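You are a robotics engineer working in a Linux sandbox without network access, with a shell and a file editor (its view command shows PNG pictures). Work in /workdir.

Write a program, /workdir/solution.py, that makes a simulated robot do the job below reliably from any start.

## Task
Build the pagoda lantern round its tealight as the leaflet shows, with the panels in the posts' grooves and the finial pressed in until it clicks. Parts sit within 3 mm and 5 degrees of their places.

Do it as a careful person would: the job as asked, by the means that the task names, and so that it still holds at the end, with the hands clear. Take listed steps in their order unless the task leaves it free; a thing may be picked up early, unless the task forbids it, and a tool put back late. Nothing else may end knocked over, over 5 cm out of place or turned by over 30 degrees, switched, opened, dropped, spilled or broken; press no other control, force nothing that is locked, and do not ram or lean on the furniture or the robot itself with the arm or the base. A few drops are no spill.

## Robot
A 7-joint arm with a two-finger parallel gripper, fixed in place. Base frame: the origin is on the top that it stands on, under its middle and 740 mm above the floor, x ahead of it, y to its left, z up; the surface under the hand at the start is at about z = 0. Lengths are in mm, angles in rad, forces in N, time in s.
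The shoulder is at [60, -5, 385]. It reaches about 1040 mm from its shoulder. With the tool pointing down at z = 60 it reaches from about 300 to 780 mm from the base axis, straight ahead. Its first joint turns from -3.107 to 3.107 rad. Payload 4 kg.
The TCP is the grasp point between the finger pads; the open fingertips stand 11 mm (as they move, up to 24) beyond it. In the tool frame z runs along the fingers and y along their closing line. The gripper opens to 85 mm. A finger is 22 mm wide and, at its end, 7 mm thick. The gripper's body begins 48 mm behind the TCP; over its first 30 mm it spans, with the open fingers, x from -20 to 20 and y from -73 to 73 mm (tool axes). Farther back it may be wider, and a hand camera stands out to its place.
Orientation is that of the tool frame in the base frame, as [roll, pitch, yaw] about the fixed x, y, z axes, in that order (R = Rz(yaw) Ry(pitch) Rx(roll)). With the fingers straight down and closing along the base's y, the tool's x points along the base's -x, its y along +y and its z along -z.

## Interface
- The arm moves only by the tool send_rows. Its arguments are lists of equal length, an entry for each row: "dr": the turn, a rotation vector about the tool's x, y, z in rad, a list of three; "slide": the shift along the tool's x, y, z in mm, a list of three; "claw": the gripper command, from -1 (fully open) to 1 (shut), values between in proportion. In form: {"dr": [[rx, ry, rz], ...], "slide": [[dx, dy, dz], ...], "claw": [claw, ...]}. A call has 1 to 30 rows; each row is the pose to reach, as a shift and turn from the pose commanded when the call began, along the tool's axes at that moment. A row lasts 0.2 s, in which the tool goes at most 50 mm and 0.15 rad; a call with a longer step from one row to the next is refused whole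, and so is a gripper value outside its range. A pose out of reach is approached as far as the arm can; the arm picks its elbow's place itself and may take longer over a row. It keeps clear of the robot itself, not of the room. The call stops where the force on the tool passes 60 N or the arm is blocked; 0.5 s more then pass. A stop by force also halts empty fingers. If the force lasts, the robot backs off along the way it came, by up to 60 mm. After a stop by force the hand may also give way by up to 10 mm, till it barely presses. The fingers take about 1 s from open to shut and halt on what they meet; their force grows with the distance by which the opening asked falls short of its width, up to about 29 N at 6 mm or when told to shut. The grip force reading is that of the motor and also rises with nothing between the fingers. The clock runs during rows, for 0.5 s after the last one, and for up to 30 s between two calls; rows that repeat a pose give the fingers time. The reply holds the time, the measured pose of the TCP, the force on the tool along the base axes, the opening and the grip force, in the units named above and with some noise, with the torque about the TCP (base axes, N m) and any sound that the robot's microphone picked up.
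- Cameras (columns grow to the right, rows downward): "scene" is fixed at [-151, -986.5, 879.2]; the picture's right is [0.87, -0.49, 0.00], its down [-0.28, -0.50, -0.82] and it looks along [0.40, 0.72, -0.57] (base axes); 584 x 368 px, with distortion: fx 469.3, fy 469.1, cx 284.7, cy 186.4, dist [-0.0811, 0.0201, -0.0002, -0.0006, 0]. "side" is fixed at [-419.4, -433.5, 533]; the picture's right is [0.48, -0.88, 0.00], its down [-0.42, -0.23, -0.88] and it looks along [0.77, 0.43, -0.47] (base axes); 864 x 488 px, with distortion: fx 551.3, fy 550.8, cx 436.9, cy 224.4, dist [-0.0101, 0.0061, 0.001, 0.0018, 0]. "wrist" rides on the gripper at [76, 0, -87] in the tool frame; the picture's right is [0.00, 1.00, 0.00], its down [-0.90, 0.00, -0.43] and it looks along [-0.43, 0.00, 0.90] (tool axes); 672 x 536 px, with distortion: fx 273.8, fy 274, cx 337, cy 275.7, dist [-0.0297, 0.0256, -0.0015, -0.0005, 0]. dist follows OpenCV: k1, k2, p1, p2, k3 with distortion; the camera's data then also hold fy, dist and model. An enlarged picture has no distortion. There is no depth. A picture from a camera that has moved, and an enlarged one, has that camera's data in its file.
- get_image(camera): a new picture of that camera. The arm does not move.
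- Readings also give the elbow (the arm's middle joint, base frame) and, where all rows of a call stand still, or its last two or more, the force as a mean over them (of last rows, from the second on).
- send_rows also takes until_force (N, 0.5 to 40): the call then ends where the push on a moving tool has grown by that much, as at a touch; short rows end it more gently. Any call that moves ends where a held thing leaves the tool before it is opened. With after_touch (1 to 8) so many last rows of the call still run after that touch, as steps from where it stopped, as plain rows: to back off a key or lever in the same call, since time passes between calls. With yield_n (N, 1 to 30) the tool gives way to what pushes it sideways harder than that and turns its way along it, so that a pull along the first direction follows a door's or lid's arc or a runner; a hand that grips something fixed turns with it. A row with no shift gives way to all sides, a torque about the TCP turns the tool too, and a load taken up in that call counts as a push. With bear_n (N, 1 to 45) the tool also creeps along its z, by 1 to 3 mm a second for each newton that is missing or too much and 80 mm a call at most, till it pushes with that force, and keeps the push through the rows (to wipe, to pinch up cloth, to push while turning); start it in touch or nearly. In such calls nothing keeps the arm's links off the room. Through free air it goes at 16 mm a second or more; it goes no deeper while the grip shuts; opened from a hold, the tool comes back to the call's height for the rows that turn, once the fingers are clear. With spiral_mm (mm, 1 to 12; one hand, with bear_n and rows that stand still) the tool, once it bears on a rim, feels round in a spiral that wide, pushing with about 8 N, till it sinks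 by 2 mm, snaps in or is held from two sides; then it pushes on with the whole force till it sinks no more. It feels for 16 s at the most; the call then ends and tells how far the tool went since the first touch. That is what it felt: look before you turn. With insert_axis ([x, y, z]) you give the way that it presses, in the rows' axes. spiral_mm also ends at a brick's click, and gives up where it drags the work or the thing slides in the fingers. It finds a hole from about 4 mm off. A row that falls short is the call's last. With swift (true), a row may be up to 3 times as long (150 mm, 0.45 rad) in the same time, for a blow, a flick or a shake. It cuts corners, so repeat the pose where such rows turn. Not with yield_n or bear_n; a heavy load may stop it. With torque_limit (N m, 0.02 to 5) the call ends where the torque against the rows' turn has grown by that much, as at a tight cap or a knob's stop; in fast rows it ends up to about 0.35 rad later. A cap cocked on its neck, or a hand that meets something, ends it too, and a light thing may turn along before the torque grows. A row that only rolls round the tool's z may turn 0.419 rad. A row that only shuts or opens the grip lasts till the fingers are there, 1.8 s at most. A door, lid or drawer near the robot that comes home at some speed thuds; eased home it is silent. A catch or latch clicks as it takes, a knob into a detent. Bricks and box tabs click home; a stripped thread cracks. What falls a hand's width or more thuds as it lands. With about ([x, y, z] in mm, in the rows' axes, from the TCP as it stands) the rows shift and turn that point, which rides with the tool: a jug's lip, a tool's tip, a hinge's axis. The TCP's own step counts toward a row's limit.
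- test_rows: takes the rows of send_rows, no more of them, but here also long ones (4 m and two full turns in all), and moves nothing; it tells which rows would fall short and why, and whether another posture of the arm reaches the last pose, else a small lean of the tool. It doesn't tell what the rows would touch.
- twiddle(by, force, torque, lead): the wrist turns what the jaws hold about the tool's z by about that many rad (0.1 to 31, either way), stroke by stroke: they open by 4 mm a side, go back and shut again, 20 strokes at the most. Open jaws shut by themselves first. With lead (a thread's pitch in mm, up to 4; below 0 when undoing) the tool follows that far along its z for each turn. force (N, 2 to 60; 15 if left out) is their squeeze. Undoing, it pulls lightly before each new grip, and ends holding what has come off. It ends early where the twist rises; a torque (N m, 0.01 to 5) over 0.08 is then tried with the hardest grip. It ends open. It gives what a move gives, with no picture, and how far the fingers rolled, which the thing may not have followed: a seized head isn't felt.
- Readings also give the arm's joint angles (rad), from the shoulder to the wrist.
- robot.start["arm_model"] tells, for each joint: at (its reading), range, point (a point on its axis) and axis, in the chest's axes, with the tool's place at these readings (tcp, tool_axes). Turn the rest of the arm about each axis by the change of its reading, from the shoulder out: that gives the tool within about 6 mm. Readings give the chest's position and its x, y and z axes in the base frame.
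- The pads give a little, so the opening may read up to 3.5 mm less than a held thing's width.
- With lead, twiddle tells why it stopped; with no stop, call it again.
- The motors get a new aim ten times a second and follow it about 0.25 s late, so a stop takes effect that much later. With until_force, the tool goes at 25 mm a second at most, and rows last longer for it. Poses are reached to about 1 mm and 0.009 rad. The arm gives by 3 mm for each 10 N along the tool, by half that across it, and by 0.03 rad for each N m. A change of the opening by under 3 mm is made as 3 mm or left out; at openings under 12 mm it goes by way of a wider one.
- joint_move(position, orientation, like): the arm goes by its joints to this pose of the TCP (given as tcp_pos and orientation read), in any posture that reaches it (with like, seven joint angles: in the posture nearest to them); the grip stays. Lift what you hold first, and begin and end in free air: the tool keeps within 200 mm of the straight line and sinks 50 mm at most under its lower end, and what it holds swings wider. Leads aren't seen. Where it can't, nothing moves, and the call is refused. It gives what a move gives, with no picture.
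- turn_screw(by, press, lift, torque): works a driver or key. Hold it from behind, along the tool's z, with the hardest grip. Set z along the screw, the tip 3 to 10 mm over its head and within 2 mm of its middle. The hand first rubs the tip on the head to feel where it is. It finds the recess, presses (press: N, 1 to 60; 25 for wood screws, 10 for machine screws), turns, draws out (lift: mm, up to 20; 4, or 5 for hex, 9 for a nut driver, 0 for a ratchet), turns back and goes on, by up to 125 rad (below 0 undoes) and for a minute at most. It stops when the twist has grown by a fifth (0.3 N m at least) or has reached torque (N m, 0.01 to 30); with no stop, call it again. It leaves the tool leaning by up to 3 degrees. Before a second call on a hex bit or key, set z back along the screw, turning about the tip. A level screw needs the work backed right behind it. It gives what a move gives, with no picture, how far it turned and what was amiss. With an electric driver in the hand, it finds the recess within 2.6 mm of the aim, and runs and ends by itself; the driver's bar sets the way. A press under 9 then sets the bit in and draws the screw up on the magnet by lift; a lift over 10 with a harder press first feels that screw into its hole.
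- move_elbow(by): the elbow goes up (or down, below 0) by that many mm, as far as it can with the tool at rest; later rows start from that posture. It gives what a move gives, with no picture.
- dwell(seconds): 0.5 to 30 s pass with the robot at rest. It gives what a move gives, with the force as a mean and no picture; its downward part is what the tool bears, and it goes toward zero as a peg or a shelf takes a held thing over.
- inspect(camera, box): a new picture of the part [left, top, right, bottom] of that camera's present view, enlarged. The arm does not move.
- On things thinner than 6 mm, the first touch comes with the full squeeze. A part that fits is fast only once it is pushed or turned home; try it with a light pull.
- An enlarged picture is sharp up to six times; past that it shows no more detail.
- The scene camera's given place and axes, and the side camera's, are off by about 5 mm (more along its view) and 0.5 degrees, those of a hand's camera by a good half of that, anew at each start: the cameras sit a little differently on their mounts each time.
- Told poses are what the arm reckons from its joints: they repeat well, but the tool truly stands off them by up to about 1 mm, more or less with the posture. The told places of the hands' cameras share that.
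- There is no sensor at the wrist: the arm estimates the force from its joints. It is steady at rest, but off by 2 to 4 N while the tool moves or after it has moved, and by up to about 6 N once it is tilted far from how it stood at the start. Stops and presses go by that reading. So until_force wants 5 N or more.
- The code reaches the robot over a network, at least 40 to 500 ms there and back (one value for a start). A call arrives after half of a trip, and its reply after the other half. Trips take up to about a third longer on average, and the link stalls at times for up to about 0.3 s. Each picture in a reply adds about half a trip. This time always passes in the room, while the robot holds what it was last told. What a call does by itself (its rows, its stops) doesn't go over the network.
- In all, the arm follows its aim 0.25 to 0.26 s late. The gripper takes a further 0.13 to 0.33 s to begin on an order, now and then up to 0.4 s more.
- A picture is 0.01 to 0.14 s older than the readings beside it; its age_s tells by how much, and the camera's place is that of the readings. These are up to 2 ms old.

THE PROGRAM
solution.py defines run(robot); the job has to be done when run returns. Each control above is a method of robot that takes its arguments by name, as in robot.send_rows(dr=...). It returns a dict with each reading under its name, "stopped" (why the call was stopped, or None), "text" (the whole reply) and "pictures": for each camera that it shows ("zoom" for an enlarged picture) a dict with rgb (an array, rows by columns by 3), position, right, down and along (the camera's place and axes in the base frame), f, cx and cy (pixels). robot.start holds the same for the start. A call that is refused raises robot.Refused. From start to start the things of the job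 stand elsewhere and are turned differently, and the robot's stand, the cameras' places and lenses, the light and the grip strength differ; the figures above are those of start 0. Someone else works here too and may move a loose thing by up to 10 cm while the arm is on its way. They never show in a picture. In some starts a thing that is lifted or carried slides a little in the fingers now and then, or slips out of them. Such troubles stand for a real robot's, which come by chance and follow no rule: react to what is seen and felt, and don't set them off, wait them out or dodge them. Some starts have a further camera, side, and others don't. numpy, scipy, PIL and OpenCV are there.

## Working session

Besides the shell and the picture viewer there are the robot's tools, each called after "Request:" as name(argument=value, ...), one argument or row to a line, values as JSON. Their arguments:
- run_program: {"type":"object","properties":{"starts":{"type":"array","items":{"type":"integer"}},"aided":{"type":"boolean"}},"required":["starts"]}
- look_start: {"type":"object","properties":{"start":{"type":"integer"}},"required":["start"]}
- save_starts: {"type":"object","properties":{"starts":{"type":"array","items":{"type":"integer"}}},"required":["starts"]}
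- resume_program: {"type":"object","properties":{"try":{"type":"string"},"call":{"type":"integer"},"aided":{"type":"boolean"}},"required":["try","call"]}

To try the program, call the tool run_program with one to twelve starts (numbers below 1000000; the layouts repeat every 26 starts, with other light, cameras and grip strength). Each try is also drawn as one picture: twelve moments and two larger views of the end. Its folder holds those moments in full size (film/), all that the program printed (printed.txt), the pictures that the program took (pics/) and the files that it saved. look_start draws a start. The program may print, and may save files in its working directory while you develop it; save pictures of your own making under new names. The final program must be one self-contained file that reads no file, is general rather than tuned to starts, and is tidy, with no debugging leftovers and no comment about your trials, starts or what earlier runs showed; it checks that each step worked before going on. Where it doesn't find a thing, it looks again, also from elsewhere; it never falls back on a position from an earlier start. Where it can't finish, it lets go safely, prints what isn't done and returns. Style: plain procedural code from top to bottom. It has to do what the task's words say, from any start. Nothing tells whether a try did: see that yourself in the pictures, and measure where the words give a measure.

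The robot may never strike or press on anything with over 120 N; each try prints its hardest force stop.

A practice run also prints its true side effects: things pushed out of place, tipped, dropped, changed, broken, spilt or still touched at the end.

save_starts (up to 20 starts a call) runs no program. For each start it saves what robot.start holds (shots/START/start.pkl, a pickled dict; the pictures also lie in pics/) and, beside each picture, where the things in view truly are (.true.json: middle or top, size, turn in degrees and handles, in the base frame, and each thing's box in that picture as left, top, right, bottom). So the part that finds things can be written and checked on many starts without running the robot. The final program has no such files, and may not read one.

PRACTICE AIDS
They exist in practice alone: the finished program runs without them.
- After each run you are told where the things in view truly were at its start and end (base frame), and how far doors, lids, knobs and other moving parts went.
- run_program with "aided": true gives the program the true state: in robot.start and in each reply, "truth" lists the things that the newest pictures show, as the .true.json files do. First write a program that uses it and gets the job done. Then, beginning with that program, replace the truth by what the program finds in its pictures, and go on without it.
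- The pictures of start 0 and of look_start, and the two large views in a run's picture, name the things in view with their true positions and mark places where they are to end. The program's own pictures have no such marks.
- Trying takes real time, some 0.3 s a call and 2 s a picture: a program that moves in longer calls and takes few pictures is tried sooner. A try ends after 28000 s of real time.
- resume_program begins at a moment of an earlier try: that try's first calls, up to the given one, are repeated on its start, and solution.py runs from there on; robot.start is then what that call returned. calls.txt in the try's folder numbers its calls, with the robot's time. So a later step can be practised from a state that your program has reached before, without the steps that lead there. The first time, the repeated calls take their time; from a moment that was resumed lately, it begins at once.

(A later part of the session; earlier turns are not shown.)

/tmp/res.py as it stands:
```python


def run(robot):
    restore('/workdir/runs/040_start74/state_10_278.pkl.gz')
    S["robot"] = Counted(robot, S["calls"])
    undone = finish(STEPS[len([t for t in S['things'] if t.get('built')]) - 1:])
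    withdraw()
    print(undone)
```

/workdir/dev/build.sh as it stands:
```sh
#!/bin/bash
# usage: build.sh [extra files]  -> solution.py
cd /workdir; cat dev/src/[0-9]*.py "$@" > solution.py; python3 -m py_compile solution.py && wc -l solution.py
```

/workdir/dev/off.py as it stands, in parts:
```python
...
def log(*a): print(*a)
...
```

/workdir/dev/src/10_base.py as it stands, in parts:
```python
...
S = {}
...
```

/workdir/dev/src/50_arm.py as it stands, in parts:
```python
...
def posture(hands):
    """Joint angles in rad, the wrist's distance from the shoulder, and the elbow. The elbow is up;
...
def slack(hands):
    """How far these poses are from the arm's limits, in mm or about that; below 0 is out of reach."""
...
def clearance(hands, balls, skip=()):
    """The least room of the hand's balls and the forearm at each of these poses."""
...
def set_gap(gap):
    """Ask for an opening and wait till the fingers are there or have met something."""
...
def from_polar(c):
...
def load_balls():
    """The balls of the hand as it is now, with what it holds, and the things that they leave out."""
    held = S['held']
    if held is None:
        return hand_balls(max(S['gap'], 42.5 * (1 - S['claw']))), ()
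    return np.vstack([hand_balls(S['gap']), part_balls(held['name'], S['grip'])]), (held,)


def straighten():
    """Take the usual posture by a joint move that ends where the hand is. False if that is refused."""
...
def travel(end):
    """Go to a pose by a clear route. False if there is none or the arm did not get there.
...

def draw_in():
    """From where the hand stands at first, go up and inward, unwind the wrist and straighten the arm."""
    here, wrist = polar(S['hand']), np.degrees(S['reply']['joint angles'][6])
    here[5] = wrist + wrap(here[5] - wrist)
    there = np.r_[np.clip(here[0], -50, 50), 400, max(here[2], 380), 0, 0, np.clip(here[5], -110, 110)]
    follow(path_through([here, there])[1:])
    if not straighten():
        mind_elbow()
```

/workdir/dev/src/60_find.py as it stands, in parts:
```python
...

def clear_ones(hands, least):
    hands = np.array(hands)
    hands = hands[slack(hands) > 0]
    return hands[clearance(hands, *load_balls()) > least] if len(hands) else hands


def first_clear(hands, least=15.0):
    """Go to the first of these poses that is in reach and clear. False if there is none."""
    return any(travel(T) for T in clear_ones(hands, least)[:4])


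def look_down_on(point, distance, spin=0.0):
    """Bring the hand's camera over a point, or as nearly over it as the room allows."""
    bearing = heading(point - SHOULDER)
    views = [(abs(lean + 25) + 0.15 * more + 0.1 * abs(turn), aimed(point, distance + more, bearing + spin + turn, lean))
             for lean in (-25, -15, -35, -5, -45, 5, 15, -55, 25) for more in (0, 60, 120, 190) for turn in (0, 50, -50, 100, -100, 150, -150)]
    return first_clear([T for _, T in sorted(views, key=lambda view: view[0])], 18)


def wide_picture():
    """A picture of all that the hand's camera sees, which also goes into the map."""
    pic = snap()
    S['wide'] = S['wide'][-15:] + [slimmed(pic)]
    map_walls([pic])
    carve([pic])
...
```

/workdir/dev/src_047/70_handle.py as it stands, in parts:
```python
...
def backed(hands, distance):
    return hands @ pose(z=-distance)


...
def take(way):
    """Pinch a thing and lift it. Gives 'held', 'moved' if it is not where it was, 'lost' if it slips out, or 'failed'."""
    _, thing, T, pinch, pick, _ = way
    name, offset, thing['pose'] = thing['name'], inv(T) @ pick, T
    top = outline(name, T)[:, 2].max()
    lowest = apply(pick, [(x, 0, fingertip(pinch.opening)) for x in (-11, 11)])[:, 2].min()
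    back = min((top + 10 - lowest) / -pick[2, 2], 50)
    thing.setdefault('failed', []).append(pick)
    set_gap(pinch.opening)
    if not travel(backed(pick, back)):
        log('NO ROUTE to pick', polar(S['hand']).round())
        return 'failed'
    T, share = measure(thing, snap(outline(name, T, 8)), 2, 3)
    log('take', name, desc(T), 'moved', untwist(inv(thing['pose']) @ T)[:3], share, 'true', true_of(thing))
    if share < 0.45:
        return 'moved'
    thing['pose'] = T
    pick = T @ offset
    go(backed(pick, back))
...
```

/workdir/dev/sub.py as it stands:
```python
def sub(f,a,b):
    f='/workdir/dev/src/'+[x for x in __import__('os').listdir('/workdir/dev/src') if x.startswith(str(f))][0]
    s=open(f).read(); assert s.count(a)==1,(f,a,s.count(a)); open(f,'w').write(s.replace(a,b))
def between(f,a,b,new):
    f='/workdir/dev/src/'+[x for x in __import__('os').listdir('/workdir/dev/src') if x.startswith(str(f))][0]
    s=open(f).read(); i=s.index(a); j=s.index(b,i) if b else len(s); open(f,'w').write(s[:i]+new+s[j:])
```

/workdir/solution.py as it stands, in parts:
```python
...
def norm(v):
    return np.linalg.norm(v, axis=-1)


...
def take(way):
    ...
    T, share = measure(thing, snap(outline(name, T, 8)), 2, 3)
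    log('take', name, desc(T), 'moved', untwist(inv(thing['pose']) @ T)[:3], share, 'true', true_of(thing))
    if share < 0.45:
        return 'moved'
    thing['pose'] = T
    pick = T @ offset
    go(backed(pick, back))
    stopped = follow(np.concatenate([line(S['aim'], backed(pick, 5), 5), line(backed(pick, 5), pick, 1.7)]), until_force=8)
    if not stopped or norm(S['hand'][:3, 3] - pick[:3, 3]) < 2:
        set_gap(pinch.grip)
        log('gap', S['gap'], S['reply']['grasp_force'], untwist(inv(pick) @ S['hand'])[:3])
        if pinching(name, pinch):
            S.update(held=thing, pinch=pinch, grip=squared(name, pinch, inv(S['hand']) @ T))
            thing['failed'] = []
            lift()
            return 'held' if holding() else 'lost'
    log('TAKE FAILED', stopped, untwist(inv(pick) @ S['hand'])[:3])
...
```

```bash
cd /workdir; cat > dev/jt.py <<'E'
import re,glob,sys,numpy as np
def joints(d):
    out=[]
    for l in open(d+'/joints.txt'):
        m=re.match(r'(\d+) (\w+) \[(.*?)\] \[(.*?)\] (\S+)',l)
        if m: out.append((int(m[1]),m[2],np.array(m[3].split(),float),np.array(m[4].split(),float),float(m[5])))
    return out
if __name__=='__main__':
  for r in sys.argv[1:]:
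    for d in sorted(glob.glob('runs/%s_start*'%r)):
        J=joints(d); q=np.array([j[3] for j in J]); n=np.array([j[0] for j in J])
        f=(q[:,5]<-0.3); spans=[]
        for k in np.flatnonzero(np.diff(np.r_[0,f,0])).reshape(-1,2): spans.append('%d-%d'%(n[k[0]],n[k[1]-1]))
        print(d[5:],'flipped',spans[:8],'q3 range %.2f %.2f'%(q[5:,2].min(),q[5:,2].max()),'q7max %.2f'%np.abs(q[5:,6]).max(),'jm',sum(j[1]=='joint_move' for j in J),'me',sum(j[1]=='move_elbow' for j in J))
E
python3 dev/jt.py 045 046 047 048 | cut -c1-170; awk '$1>=25 && $1<=120' runs/048_start110/joints.txt | tr -s ' ' | awk '{k=$0; sub(/^[0-9]+ /,"",k); if (k!=p) print; p=k}' | cut -c1-90 | head -80
```

```text
045_start78 flipped [] q3 range -1.15 0.94 q7max 2.72 jm 1 me 19
045_start79 flipped ['358-390'] q3 range -1.84 1.33 q7max 3.05 jm 8 me 25
045_start80 flipped ['367-373'] q3 range -1.46 1.35 q7max 2.87 jm 3 me 25
045_start81 flipped [] q3 range -1.31 0.85 q7max 2.68 jm 2 me 21
045_start82 flipped [] q3 range -0.78 1.06 q7max 2.66 jm 2 me 11
045_start83 flipped [] q3 range -1.58 1.48 q7max 3.01 jm 4 me 28
045_start84 flipped ['334-334'] q3 range -1.22 0.85 q7max 2.86 jm 1 me 16
045_start85 flipped ['306-306'] q3 range -1.60 1.21 q7max 2.83 jm 3 me 28
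045_start86 flipped [] q3 range -1.08 1.00 q7max 2.85 jm 1 me 34
045_start87 flipped [] q3 range -0.85 1.20 q7max 2.77 jm 1 me 26
045_start88 flipped [] q3 range -1.52 1.36 q7max 2.96 jm 1 me 22
045_start89 flipped [] q3 range -1.25 1.29 q7max 2.83 jm 15 me 8
046_start89 flipped ['455-457'] q3 range -1.32 1.28 q7max 2.82 jm 38 me 29
046_start90 flipped [] q3 range -0.88 0.89 q7max 2.67 jm 1 me 21
046_start91 flipped ['117-117', '160-160', '399-405'] q3 range -0.85 1.33 q7max 2.93 jm 1 me 20
046_start92 flipped [] q3 range -1.08 1.36 q7max 2.96 jm 11 me 20
046_start93 flipped ['397-403'] q3 range -0.95 1.06 q7max 2.85 jm 3 me 21
046_start94 flipped [] q3 range -0.95 1.76 q7max 2.72 jm 4 me 34
046_start95 flipped [] q3 range -1.26 1.06 q7max 2.84 jm 8 me 21
047_start100 flipped [] q3 range -1.14 1.01 q7max 2.71 jm 1 me 15
047_start101 flipped [] q3 range -1.50 1.16 q7max 2.92 jm 6 me 17
047_start102 flipped [] q3 range -1.22 1.14 q7max 2.56 jm 2 me 18
047_start103 flipped [] q3 range -1.12 1.29 q7max 2.59 jm 3 me 17
047_start96 flipped [] q3 range -1.65 1.16 q7max 2.85 jm 1 me 21
047_start97 flipped ['335-341'] q3 range -0.85 1.06 q7max 2.74 jm 4 me 14
047_start98 flipped ['366-372'] q3 range -1.92 0.90 q7max 2.85 jm 19 me 20
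047_start99 flipped [] q3 range -1.28 1.35 q7max 2.96 jm 1 me 18
048_start104 flipped [] q3 range -1.27 0.96 q7max 2.64 jm 1 me 8
048_start105 flipped ['364-370'] q3 range -0.85 1.34 q7max 2.83 jm 11 me 12
048_start106 flipped ['340-346'] q3 range -0.78 1.09 q7max 2.75 jm 1 me 20
048_start107 flipped [] q3 range -1.34 0.81 q7max 2.70 jm 2 me 23
048_start108 flipped [] q3 range -0.84 1.04 q7max 2.72 jm 1 me 20
048_start109 flipped [] q3 range -1.60 1.70 q7max 3.01 jm 4 me 30
048_start110 flipped ['115-207', '210-384', '392-538', '543-585'] q3 range -2.20 1.14 q7max 3.07 jm 2 me 136
048_start111 flipped [] q3 range -1.13 1.06 q7max 2.79 jm 2 me 25
048_start112 flipped [] q3 range -1.09 1.28 q7max 2.70 jm 1 me 22
048_start113 flipped [] q3 range -1.42 1.58 q7max 2.90 jm 2 me 28
048_start114 flipped [] q3 range -0.98 1.23 q7max 2.80 jm 1 me 15
048_start115 flipped [] q3 range -1.27 1.36 q7max 2.96 jm 29 me 21
25 send_rows [ 453. -436. 377.] [-0.56 0.44 0.44 1.49 -0.31 0.88 0.29] 85.3 0.1
26 send_rows [318. 30. 281.] [-0.76 0.18 -0.16 2.4 -0.76 0.89 2.4 ] 85.3 0.0
29 send_rows [371. 37. 281.] [ 0.13 0.18 0.02 2.11 -0. 0.85 1.1 ] 85.3 0.1
30 send_rows [342. 77. 137.] [-0.69 0.74 -0.67 2.44 -0.04 0.08 1.6 ] 85.3 0.1
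31 move_elbow [342. 77. 137.] [-0.42 0.63 -0.28 2.44 -1.25 0.28 2.83] 85.3 0.1
33 send_rows [368. 83. 137.] [-0.06 0.7 -0.02 2.05 -0.45 0.76 2.7 ] 85.3 0.1
35 send_rows [352. 103. 135.] [ 0.18 0.61 0.05 2.18 -0.41 0.55 2.5 ] 85.3 0.0
36 send_rows [320. 139. 133.] [ 1. 0.57 0.44 2.39 -0.28 0.22 1.92] 85.3 0.0
38 send_rows [339. 137. 131.] [ 0.95 0.62 0.52 2.26 -0.43 0.41 1.66] 85.3 0.0
39 move_elbow [339. 138. 131.] [ 0.89 0.6 0.43 2.26 -0.31 0.39 1.54] 85.3 0.0
40 send_rows [398. 125. 129.] [ 0.83 0.84 0.74 1.9 -0.62 0.95 0.61] 85.3 0.0
41 move_elbow [398. 125. 129.] [ 0.51 0.74 0.23 1.89 -0.2 0.81 0.2 ] 85.3 0.2
43 send_rows [348. 63. 133.] [ 0.32 0.57 0.38 2.38 -1.03 0.44 -0.56] 85.3 0.0
45 send_rows [348. 136. 137.] [ 1.43 0.96 1.06 2.07 -0.59 0.82 -1.61] 85.3 0.1
46 move_elbow [349. 136. 137.] [ 0.89 0.7 0.2 2.05 0.31 0.71 -2.55] 85.3 0.1
48 send_rows [ 250. -234. 342.] [-0.74 0.18 0.49 1.96 -0.35 1.24 1.27] 85.3 0.1
49 send_rows [ 107. -283. 341.] [-1.28 0.22 0.6 1.97 -0.44 1.33 2.52] 85.3 0.1
50 move_elbow [ 107. -283. 341.] [-1.28 0.22 0.6 1.97 -0.44 1.33 2.52] 85.3 0.0
52 send_rows [ 98. -228. 300.] [-1.32 0.18 0.62 2.19 -0.43 1.18 2.64] 85.3 0.1
53 move_elbow [ 98. -228. 300.] [-1.32 0.18 0.62 2.18 -0.43 1.18 2.64] 85.3 0.0
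54 move_elbow [ 98. -228. 300.] [-1.32 0.18 0.62 2.18 -0.43 1.18 2.64] 85.3 0.1
57 send_rows [ 7. -383. 355.] [-1.33 0.16 0.82 2.01 -0.65 1.02 1.7 ] 85.3 0.0
58 move_elbow [ 7. -383. 355.] [-1.33 0.16 0.82 2.01 -0.65 1.02 1.7 ] 85.3 0.1
59 move_elbow [ 7. -383. 355.] [-1.33 0.16 0.82 2.01 -0.65 1.02 1.7 ] 85.3 0.0
62 send_rows [ 13. -341. 355.] [-1. 0.18 0.84 1.89 -0.15 1.14 1.12] 85.3 0.1
63 move_elbow [ 13. -341. 355.] [-1. 0.18 0.84 1.89 -0.15 1.14 1.12] 85.3 0.0
65 send_rows [539. 60. 281.] [ 0.3 0.53 0.26 1.58 -0.15 1.06 0.26] 85.3 0.2
66 send_rows [611. 252. 271.] [ 0.54 0.56 0.16 1.66 -0.19 0.5 0.16] 85.3 0.0
70 send_rows [531. 174. 270.] [ 0.46 0.37 0.15 2. -0.21 0.34 0.2 ] 85.3 0.0
76 send_rows [ 137. -326. 276.] [-0.65 0.3 0.87 2.07 -0.3 0.89 0.34] 85.3 0.1
77 send_rows [ -84. -359. 279.] [-1.13 0.18 0.96 2.34 -0.62 0.32 0.65] 85.3 0.0
78 move_elbow [ -84. -359. 279.] [-1.13 0.18 0.96 2.34 -0.62 0.32 0.65] 85.3 0.0
79 move_elbow [ -84. -359. 279.] [-1.13 0.18 0.96 2.34 -0.62 0.32 0.65] 85.3 0.1
82 send_rows [ 410. -278. 277.] [-0.25 0.5 0.62 1.72 -0.32 1.03 0.3 ] 85.3 0.1
83 send_rows [678. 209. 280.] [ 0.55 0.65 0.37 1.48 -0.4 0.63 0.3 ] 85.3 0.1
87 send_rows [660. 225. 279.] [ 0.55 0.63 0.33 1.51 -0.38 0.62 0.36] 85.3 0.1
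88 send_rows [141. 295. 243.] [ 0.52 0.43 -0.59 2.11 -0.16 0.82 1.98] 85.3 0.0
89 send_rows [ 95. 258. 238.] [ 0.51 0.45 -0.68 2.17 -0.13 0.85 2.21] 85.3 0.1
90 move_elbow [ 95. 258. 238.] [ 0.63 0.41 -0.52 2.18 -0.22 0.86 2.31] 85.3 0.2
91 move_elbow [ 95. 258. 238.] [ 0.81 0.38 -0.28 2.18 -0.32 0.89 2.44] 85.3 0.1
94 send_rows [247. -75. 238.] [-0.42 0.29 0.54 2.35 -0.51 0.96 2.85] 85.3 0.0
95 move_elbow [247. -75. 239.] [-0.42 0.29 0.54 2.35 -0.51 0.96 2.85] 85.3 0.1
96 move_elbow [247. -75. 239.] [-0.42 0.29 0.54 2.35 -0.51 0.96 2.85] 85.3 0.0
99 send_rows [267. -94. 238.] [-0.38 0.27 0.57 2.35 -0.56 0.91 2.63] 85.3 0.1
100 move_elbow [267. -94. 238.] [-0.38 0.27 0.57 2.35 -0.56 0.91 2.63] 85.3 0.1
101 move_elbow [267. -94. 238.] [-0.38 0.27 0.57 2.35 -0.56 0.91 2.63] 85.3 0.2
102 send_rows [ 375. -300. 229.] [-0.13 0.43 0.81 2.28 -1.28 0.35 1.25] 85.3 0.0
103 move_elbow [ 376. -300. 230.] [-0.25 0.39 0.65 2.27 -1.18 0.27 1.16] 85.3 0.0
104 move_elbow [ 376. -300. 229.] [-0.44 0.36 0.4 2.26 -0.95 0.18 0.93] 85.3 0.0
107 send_rows [ 343. -312. 228.] [-0.67 0.34 0.3 2.27 -0.93 0.24 1.15] 85.3 0.1
108 send_rows [ 214. -332. 224.] [-1.33 0.37 0.2 2.26 -0.95 0.62 2.13] 85.3 0.1
111 send_rows [ 229. -332. 221.] [-1.27 0.37 0.2 2.27 -0.97 0.57 2.03] 85.3 0.0
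112 send_rows [ 375. -301. 200.] [-0.93 0.45 -0.22 2.28 -1.37 -0.1 1.38] 85.3 0.1
114 send_rows [ 375. -301. 200.] [-0.93 0.44 -0.22 2.28 -1.37 -0.1 1.38] 48.4 0.0
115 send_rows [ 375. -301. 199.] [-1.34 0.77 -0.92 1.82 -2.39 -0.94 2.46] 48.4 0.1
116 move_elbow [ 374. -301. 200.] [-0.99 0.59 -0.33 1.84 -2.87 -0.76 2.89] 48.4 0.1
117 send_rows [ 400. -328. 67.] [-1.11 1.13 -0.65 1.42 -2.51 -1.1 2.66] 48.4 0.1
118 move_elbow [ 400. -328. 67.] [-0.9 1.03 -0.22 1.43 -2.92 -0.98 2.96] 48.4 0.2
120 send_rows [ 400. -328. 67.] [-0.91 1.03 -0.24 1.43 -2.91 -0.98 2.94] 48.4 0.1
```

```bash
cd /workdir; cat > /tmp/ed.py <<'E'
exec(open('/workdir/dev/sub.py').read())
sub('50','''def draw_in():''','''def clear_ones(hands, least):
    hands = np.array(hands)
    hands = hands[slack(hands) > 0]
    return hands[clearance(hands, *load_balls()) > least] if len(hands) else hands


def first_clear(hands, least=15.0):
    """Go to the first of these poses that is in reach and clear. False if there is none."""
    return any(travel(T) for T in clear_ones(hands, least)[:4])


def mind_wrist():
    """A wrist that has folded over to its mirrored posture soon meets its stops. It is turned back
    high over the table and nearly straight, where the hand swings little."""
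    roll, bend = S['reply']['joint angles'][4:6]
    if bend < -0.25 and abs(roll) > 1.5:
        spin = -75 * np.sign(roll)
        if first_clear(from_polar(np.array([(bearing, 540, 400, 0, -42, spin) for bearing in (0, -30, 30, -55)])), 35):
            log('WRIST', S['reply']['joint angles'])
            straighten()
            log('WRIST', S['reply']['joint angles'], S['reply']['text'][:300])


def draw_in():''')
sub('60','''def clear_ones(hands, least):
    hands = np.array(hands)
    hands = hands[slack(hands) > 0]
    return hands[clearance(hands, *load_balls()) > least] if len(hands) else hands


def first_clear(hands, least=15.0):
    """Go to the first of these poses that is in reach and clear. False if there is none."""
    return any(travel(T) for T in clear_ones(hands, least)[:4])


''','')
sub('70','''    set_gap(pinch.opening)
    if not travel(backed(pick, back)):''','''    set_gap(pinch.opening)
    mind_wrist()
    if not travel(backed(pick, back)):''')
E
python3 /tmp/ed.py; cat dev/resume.sh; ls runs/048_start110/state_2_*; python3 - <<'E'
exec(open('/workdir/dev/off.py').read())
for spin in (-75,0,75):
    H=from_polar(np.array([(b,540,400,0,-42,spin) for b in (0,-55)]))
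    print(spin,posture(H)[0],slack(H))
E
```

```text
#!/bin/bash
# usage: resume.sh state-file  -> solution.py that goes on from that state
cd /workdir; cat > /tmp/res.py <<EOT


def run(robot):
    restore('/workdir/$1')
    S["robot"] = Counted(robot, S["calls"])
    undone = finish(STEPS[len([t for t in S['things'] if t.get('built')]) - 1:])
    withdraw()
    print(undone)
EOT
dev/build.sh /tmp/res.py
runs/048_start110/state_2_134.pkl.gz
-75 [[ 0.    0.16 -0.    1.98 -0.    0.26 -1.31]
 [-0.96  0.16 -0.    1.98 -0.    0.26 -1.31]] [10. 10.]
0 [[ 0.    0.16 -0.    1.98 -0.    0.26  0.  ]
 [-0.96  0.16 -0.    1.98 -0.    0.26  0.  ]] [10. 10.]
75 [[ 0.    0.16 -0.    1.98 -0.    0.26  1.31]
 [-0.96  0.16 -0.    1.98 -0.    0.26  1.31]] [10. 10.]
```

```bash
cd /workdir; python3 - <<'E'
exec(open('/workdir/dev/sub.py').read())
sub('50',"spin = -75 * np.sign(roll)","spin = np.copysign(75, roll)")
E
dev/resume.sh runs/048_start110/state_2_134.pkl.gz; sed -i 's/undone = finish(STEPS\[len(\[t for t in S\[.things.\] if t.get(.built.)\]) - 1:\])/undone = [build(*step) for step in STEPS[1:4]]/' solution.py; tail -n 7 solution.py
```

```text
2144 solution.py

def run(robot):
    restore('/workdir/runs/048_start110/state_2_134.pkl.gz')
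    S["robot"] = Counted(robot, S["calls"])
    undone = [build(*step) for step in STEPS[1:4]]
    withdraw()
    print(undone)
```

Request:
resume_program(
  try="048_start110",
  call=134,
)

```text
start 110: the program ran to its end; ended at 432 s after 58 calls; force stops 0; side effects: none; picture: runs/049_start110/film.png
truly, at the start (base frame, mm): lantern plinth middle [348.0, 103.0, 12.0], turned 5.0 degrees; battery tealight middle [394.0, -322.0, 17.0], turned -29.0 degrees; grooved post middle [704.0, 216.0, 66.0], turned -135.0 degrees; fretwork panel middle [581.0, 319.0, 57.0], turned -135.0 degrees; grooved post middle [666.0, 178.0, 66.0], turned -135.0 degrees; fretwork panel middle [501.0, 240.0, 57.0], turned -135.0 degrees; grooved post middle [628.0, 140.0, 66.0], turned -135.0 degrees; fretwork panel middle [637.0, 262.0, 57.0], turned -135.0 degrees; grooved post middle [590.0, 102.0, 66.0], turned -135.0 degrees; fretwork panel middle [558.0, 183.0, 57.0], turned -135.0 degrees; large roof middle [125.0, -218.0, 27.0], turned -127.0 degrees; upper storey middle [251.0, -50.0, 25.0], turned -121.0 degrees; small roof middle [29.0, -402.0, 23.0], turned 55.0 degrees; brass finial middle [243.0, -337.0, 10.0], turned 7.0 degrees
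truly, at the end (base frame, mm): lantern plinth middle [348.0, 103.0, 12.0], turned 5.0 degrees; battery tealight middle [348.0, 103.0, 35.0], turned 44.0 degrees; grooved post middle [300.0, 143.0, 66.0], turned -175.0 degrees; fretwork panel middle [581.0, 319.0, 57.0], turned -135.0 degrees; grooved post middle [388.0, 151.0, 66.0], turned -174.0 degrees; fretwork panel middle [501.0, 240.0, 57.0], turned -135.0 degrees; grooved post middle [628.0, 140.0, 66.0], turned -135.0 degrees; fretwork panel middle [637.0, 262.0, 57.0], turned -135.0 degrees; grooved post middle [396.0, 63.0, 66.0], turned -175.0 degrees; fretwork panel middle [558.0, 183.0, 57.0], turned -135.0 degrees; large roof middle [125.0, -218.0, 27.0], turned -127.0 degrees; upper storey middle [251.0, -50.0, 25.0], turned -121.0 degrees; small roof middle [29.0, -402.0, 23.0], turned 55.0 degrees; brass finial middle [243.0, -337.0, 10.0], turned 7.0 degrees
[True, True, True]
```

```bash
cd /workdir; grep -a "WRIST\|REPLY\|NO ROUTE" runs/049_start110/log.txt | cut -c1-300 | head; cat runs/049_start110/joints.txt | tr -s ' ' | awk '{k=$0; sub(/^[0-9]+ /,"",k); if (k!=p) print; p=k}' | cut -c1-90 | head -24; head -12 runs/049_start110/calls.txt | tail -3;  grep -B1 -A1 joint_move runs/049_start110/calls.txt | tail -4
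```

```text
[137 299 2] WRIST [-0.424, 0.199, -0.497, 1.965, -2.723, -0.286, 1.442]
[138 310 2] WRIST [0.002, 0.164, 0.01, 1.983, -0.042, 0.255, -1.265] clock: 309.7
135 send_rows [356. 108. 85.] [ 0.02 0.88 -0.53 2.01 -2.49 -0.74 2.62] 25.5 0.1
136 send_rows [600. -0. 400.] [-0.68 0.26 -0.82 1.96 -2.42 -0.34 1.17] 25.5 0.1
137 move_elbow [601. -0. 400.] [-0.42 0.2 -0.5 1.96 -2.72 -0.29 1.44] 25.5 0.0
138 joint_move [601. -0. 400.] [ 0. 0.16 0.01 1.98 -0.04 0.26 -1.26] 25.5 0.1
139 send_rows [600. -0. 399.] [ 0.03 0.57 0.06 1.09 -0.03 1.48 -1.29] 25.5 0.0
140 send_rows [594. 105. 159.] [ 0.05 0.93 -0.37 1.3 0.4 1.12 0.26] 25.5 0.0
142 send_rows [594. 105. 159.] [ 0.04 0.93 -0.37 1.3 0.4 1.12 0.27] 25.5 0.1
143 send_rows [590. 102. 124.] [ 0.04 0.96 -0.36 1.35 0.42 1.02 0.26] 25.5 0.2
144 send_rows [591. 102. 124.] [ 0.04 0.96 -0.35 1.35 0.42 1.02 0.26] 15.9 29.2
145 send_rows [591. 102. 124.] [ 0.04 0.96 -0.35 1.35 0.42 1.02 0.26] 15.9 29.3
146 send_rows [590. 103. 154.] [ 0.04 0.92 -0.37 1.34 0.4 1.08 0.28] 15.9 29.2
147 send_rows [378. 61. 266.] [-0.11 0.26 -0.36 2.1 0.13 0.81 -0.22] 15.9 28.6
148 send_rows [378. 62. 156.] [-0.04 0.58 -0.3 2.1 0.25 0.62 -0.34] 15.9 28.5
150 send_rows [398. 64. 156.] [-0.03 0.61 -0.29 2.04 0.25 0.67 -0.33] 15.9 28.8
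151 send_rows [399. 64. 144.] [-0.02 0.63 -0.28 2.04 0.26 0.64 -0.34] 15.9 28.6
152 send_rows [398. 64. 124.] [-0. 0.68 -0.25 2.06 0.28 0.57 -0.36] 15.9 28.7
153 send_rows [398. 64. 124.] [-0. 0.68 -0.25 2.06 0.28 0.57 -0.36] 26.4 0.0
154 send_rows [402. 64. 160.] [-0.03 0.6 -0.29 2.02 0.24 0.68 -0.32] 26.4 0.1
157 send_rows [670. 182. 159.] [ 0.2 1.15 -0.38 0.77 0.4 1.4 0.31] 26.4 0.1
159 send_rows [669. 181. 158.] [ 0.2 1.14 -0.37 0.8 0.4 1.38 0.3 ] 26.4 0.2
160 send_rows [666. 179. 124.] [ 0.19 1.17 -0.36 0.85 0.41 1.3 0.29] 26.4 0.0
161 send_rows [666. 179. 123.] [ 0.19 1.17 -0.37 0.85 0.41 1.29 0.28] 15.9 28.9
162 send_rows [666. 179. 123.] [ 0.19 1.17 -0.37 0.85 0.41 1.29 0.28] 15.9 29.0
163 send_rows [666. 178. 153.] [ 0.18 1.14 -0.4 0.84 0.42 1.35 0.28] 15.9 28.9
10 25.5 s move_elbow
11 26.4 s move_elbow
12 26.6 s get_image
--
137 299.4 s move_elbow
138 309.7 s joint_move
139 312.4 s send_rows
```

```bash
cd /workdir; python3 - <<'E'
exec(open('/workdir/dev/sub.py').read())
sub('70',"if not stopped or norm(S['hand'][:3, 3] - pick[:3, 3]) < 2:","if norm(S['hand'][:3, 3] - pick[:3, 3]) < (2 if stopped else 4):")
E
grep -ah "\] gap " runs/04[5-8]*/log.txt | sed 's/.*\[\(.*\)\]$/\1/' | python3 -c "
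import sys,numpy as np
d=np.sort([np.linalg.norm([float(v) for v in l.split()]) for l in sys.stdin]); print(len(d),d[-6:])"
dev/build.sh; cp solution.py dev/good_050.py; tail -n 3 solution.py | head -1
```

```text
518 [ 1.09352641  1.16249731  1.24137021  1.29452694  1.33846927 27.51840657]
2136 solution.py
        S['scene'] = (name, [slimmed(p) for p in pics], point, S.get('truth'))
```

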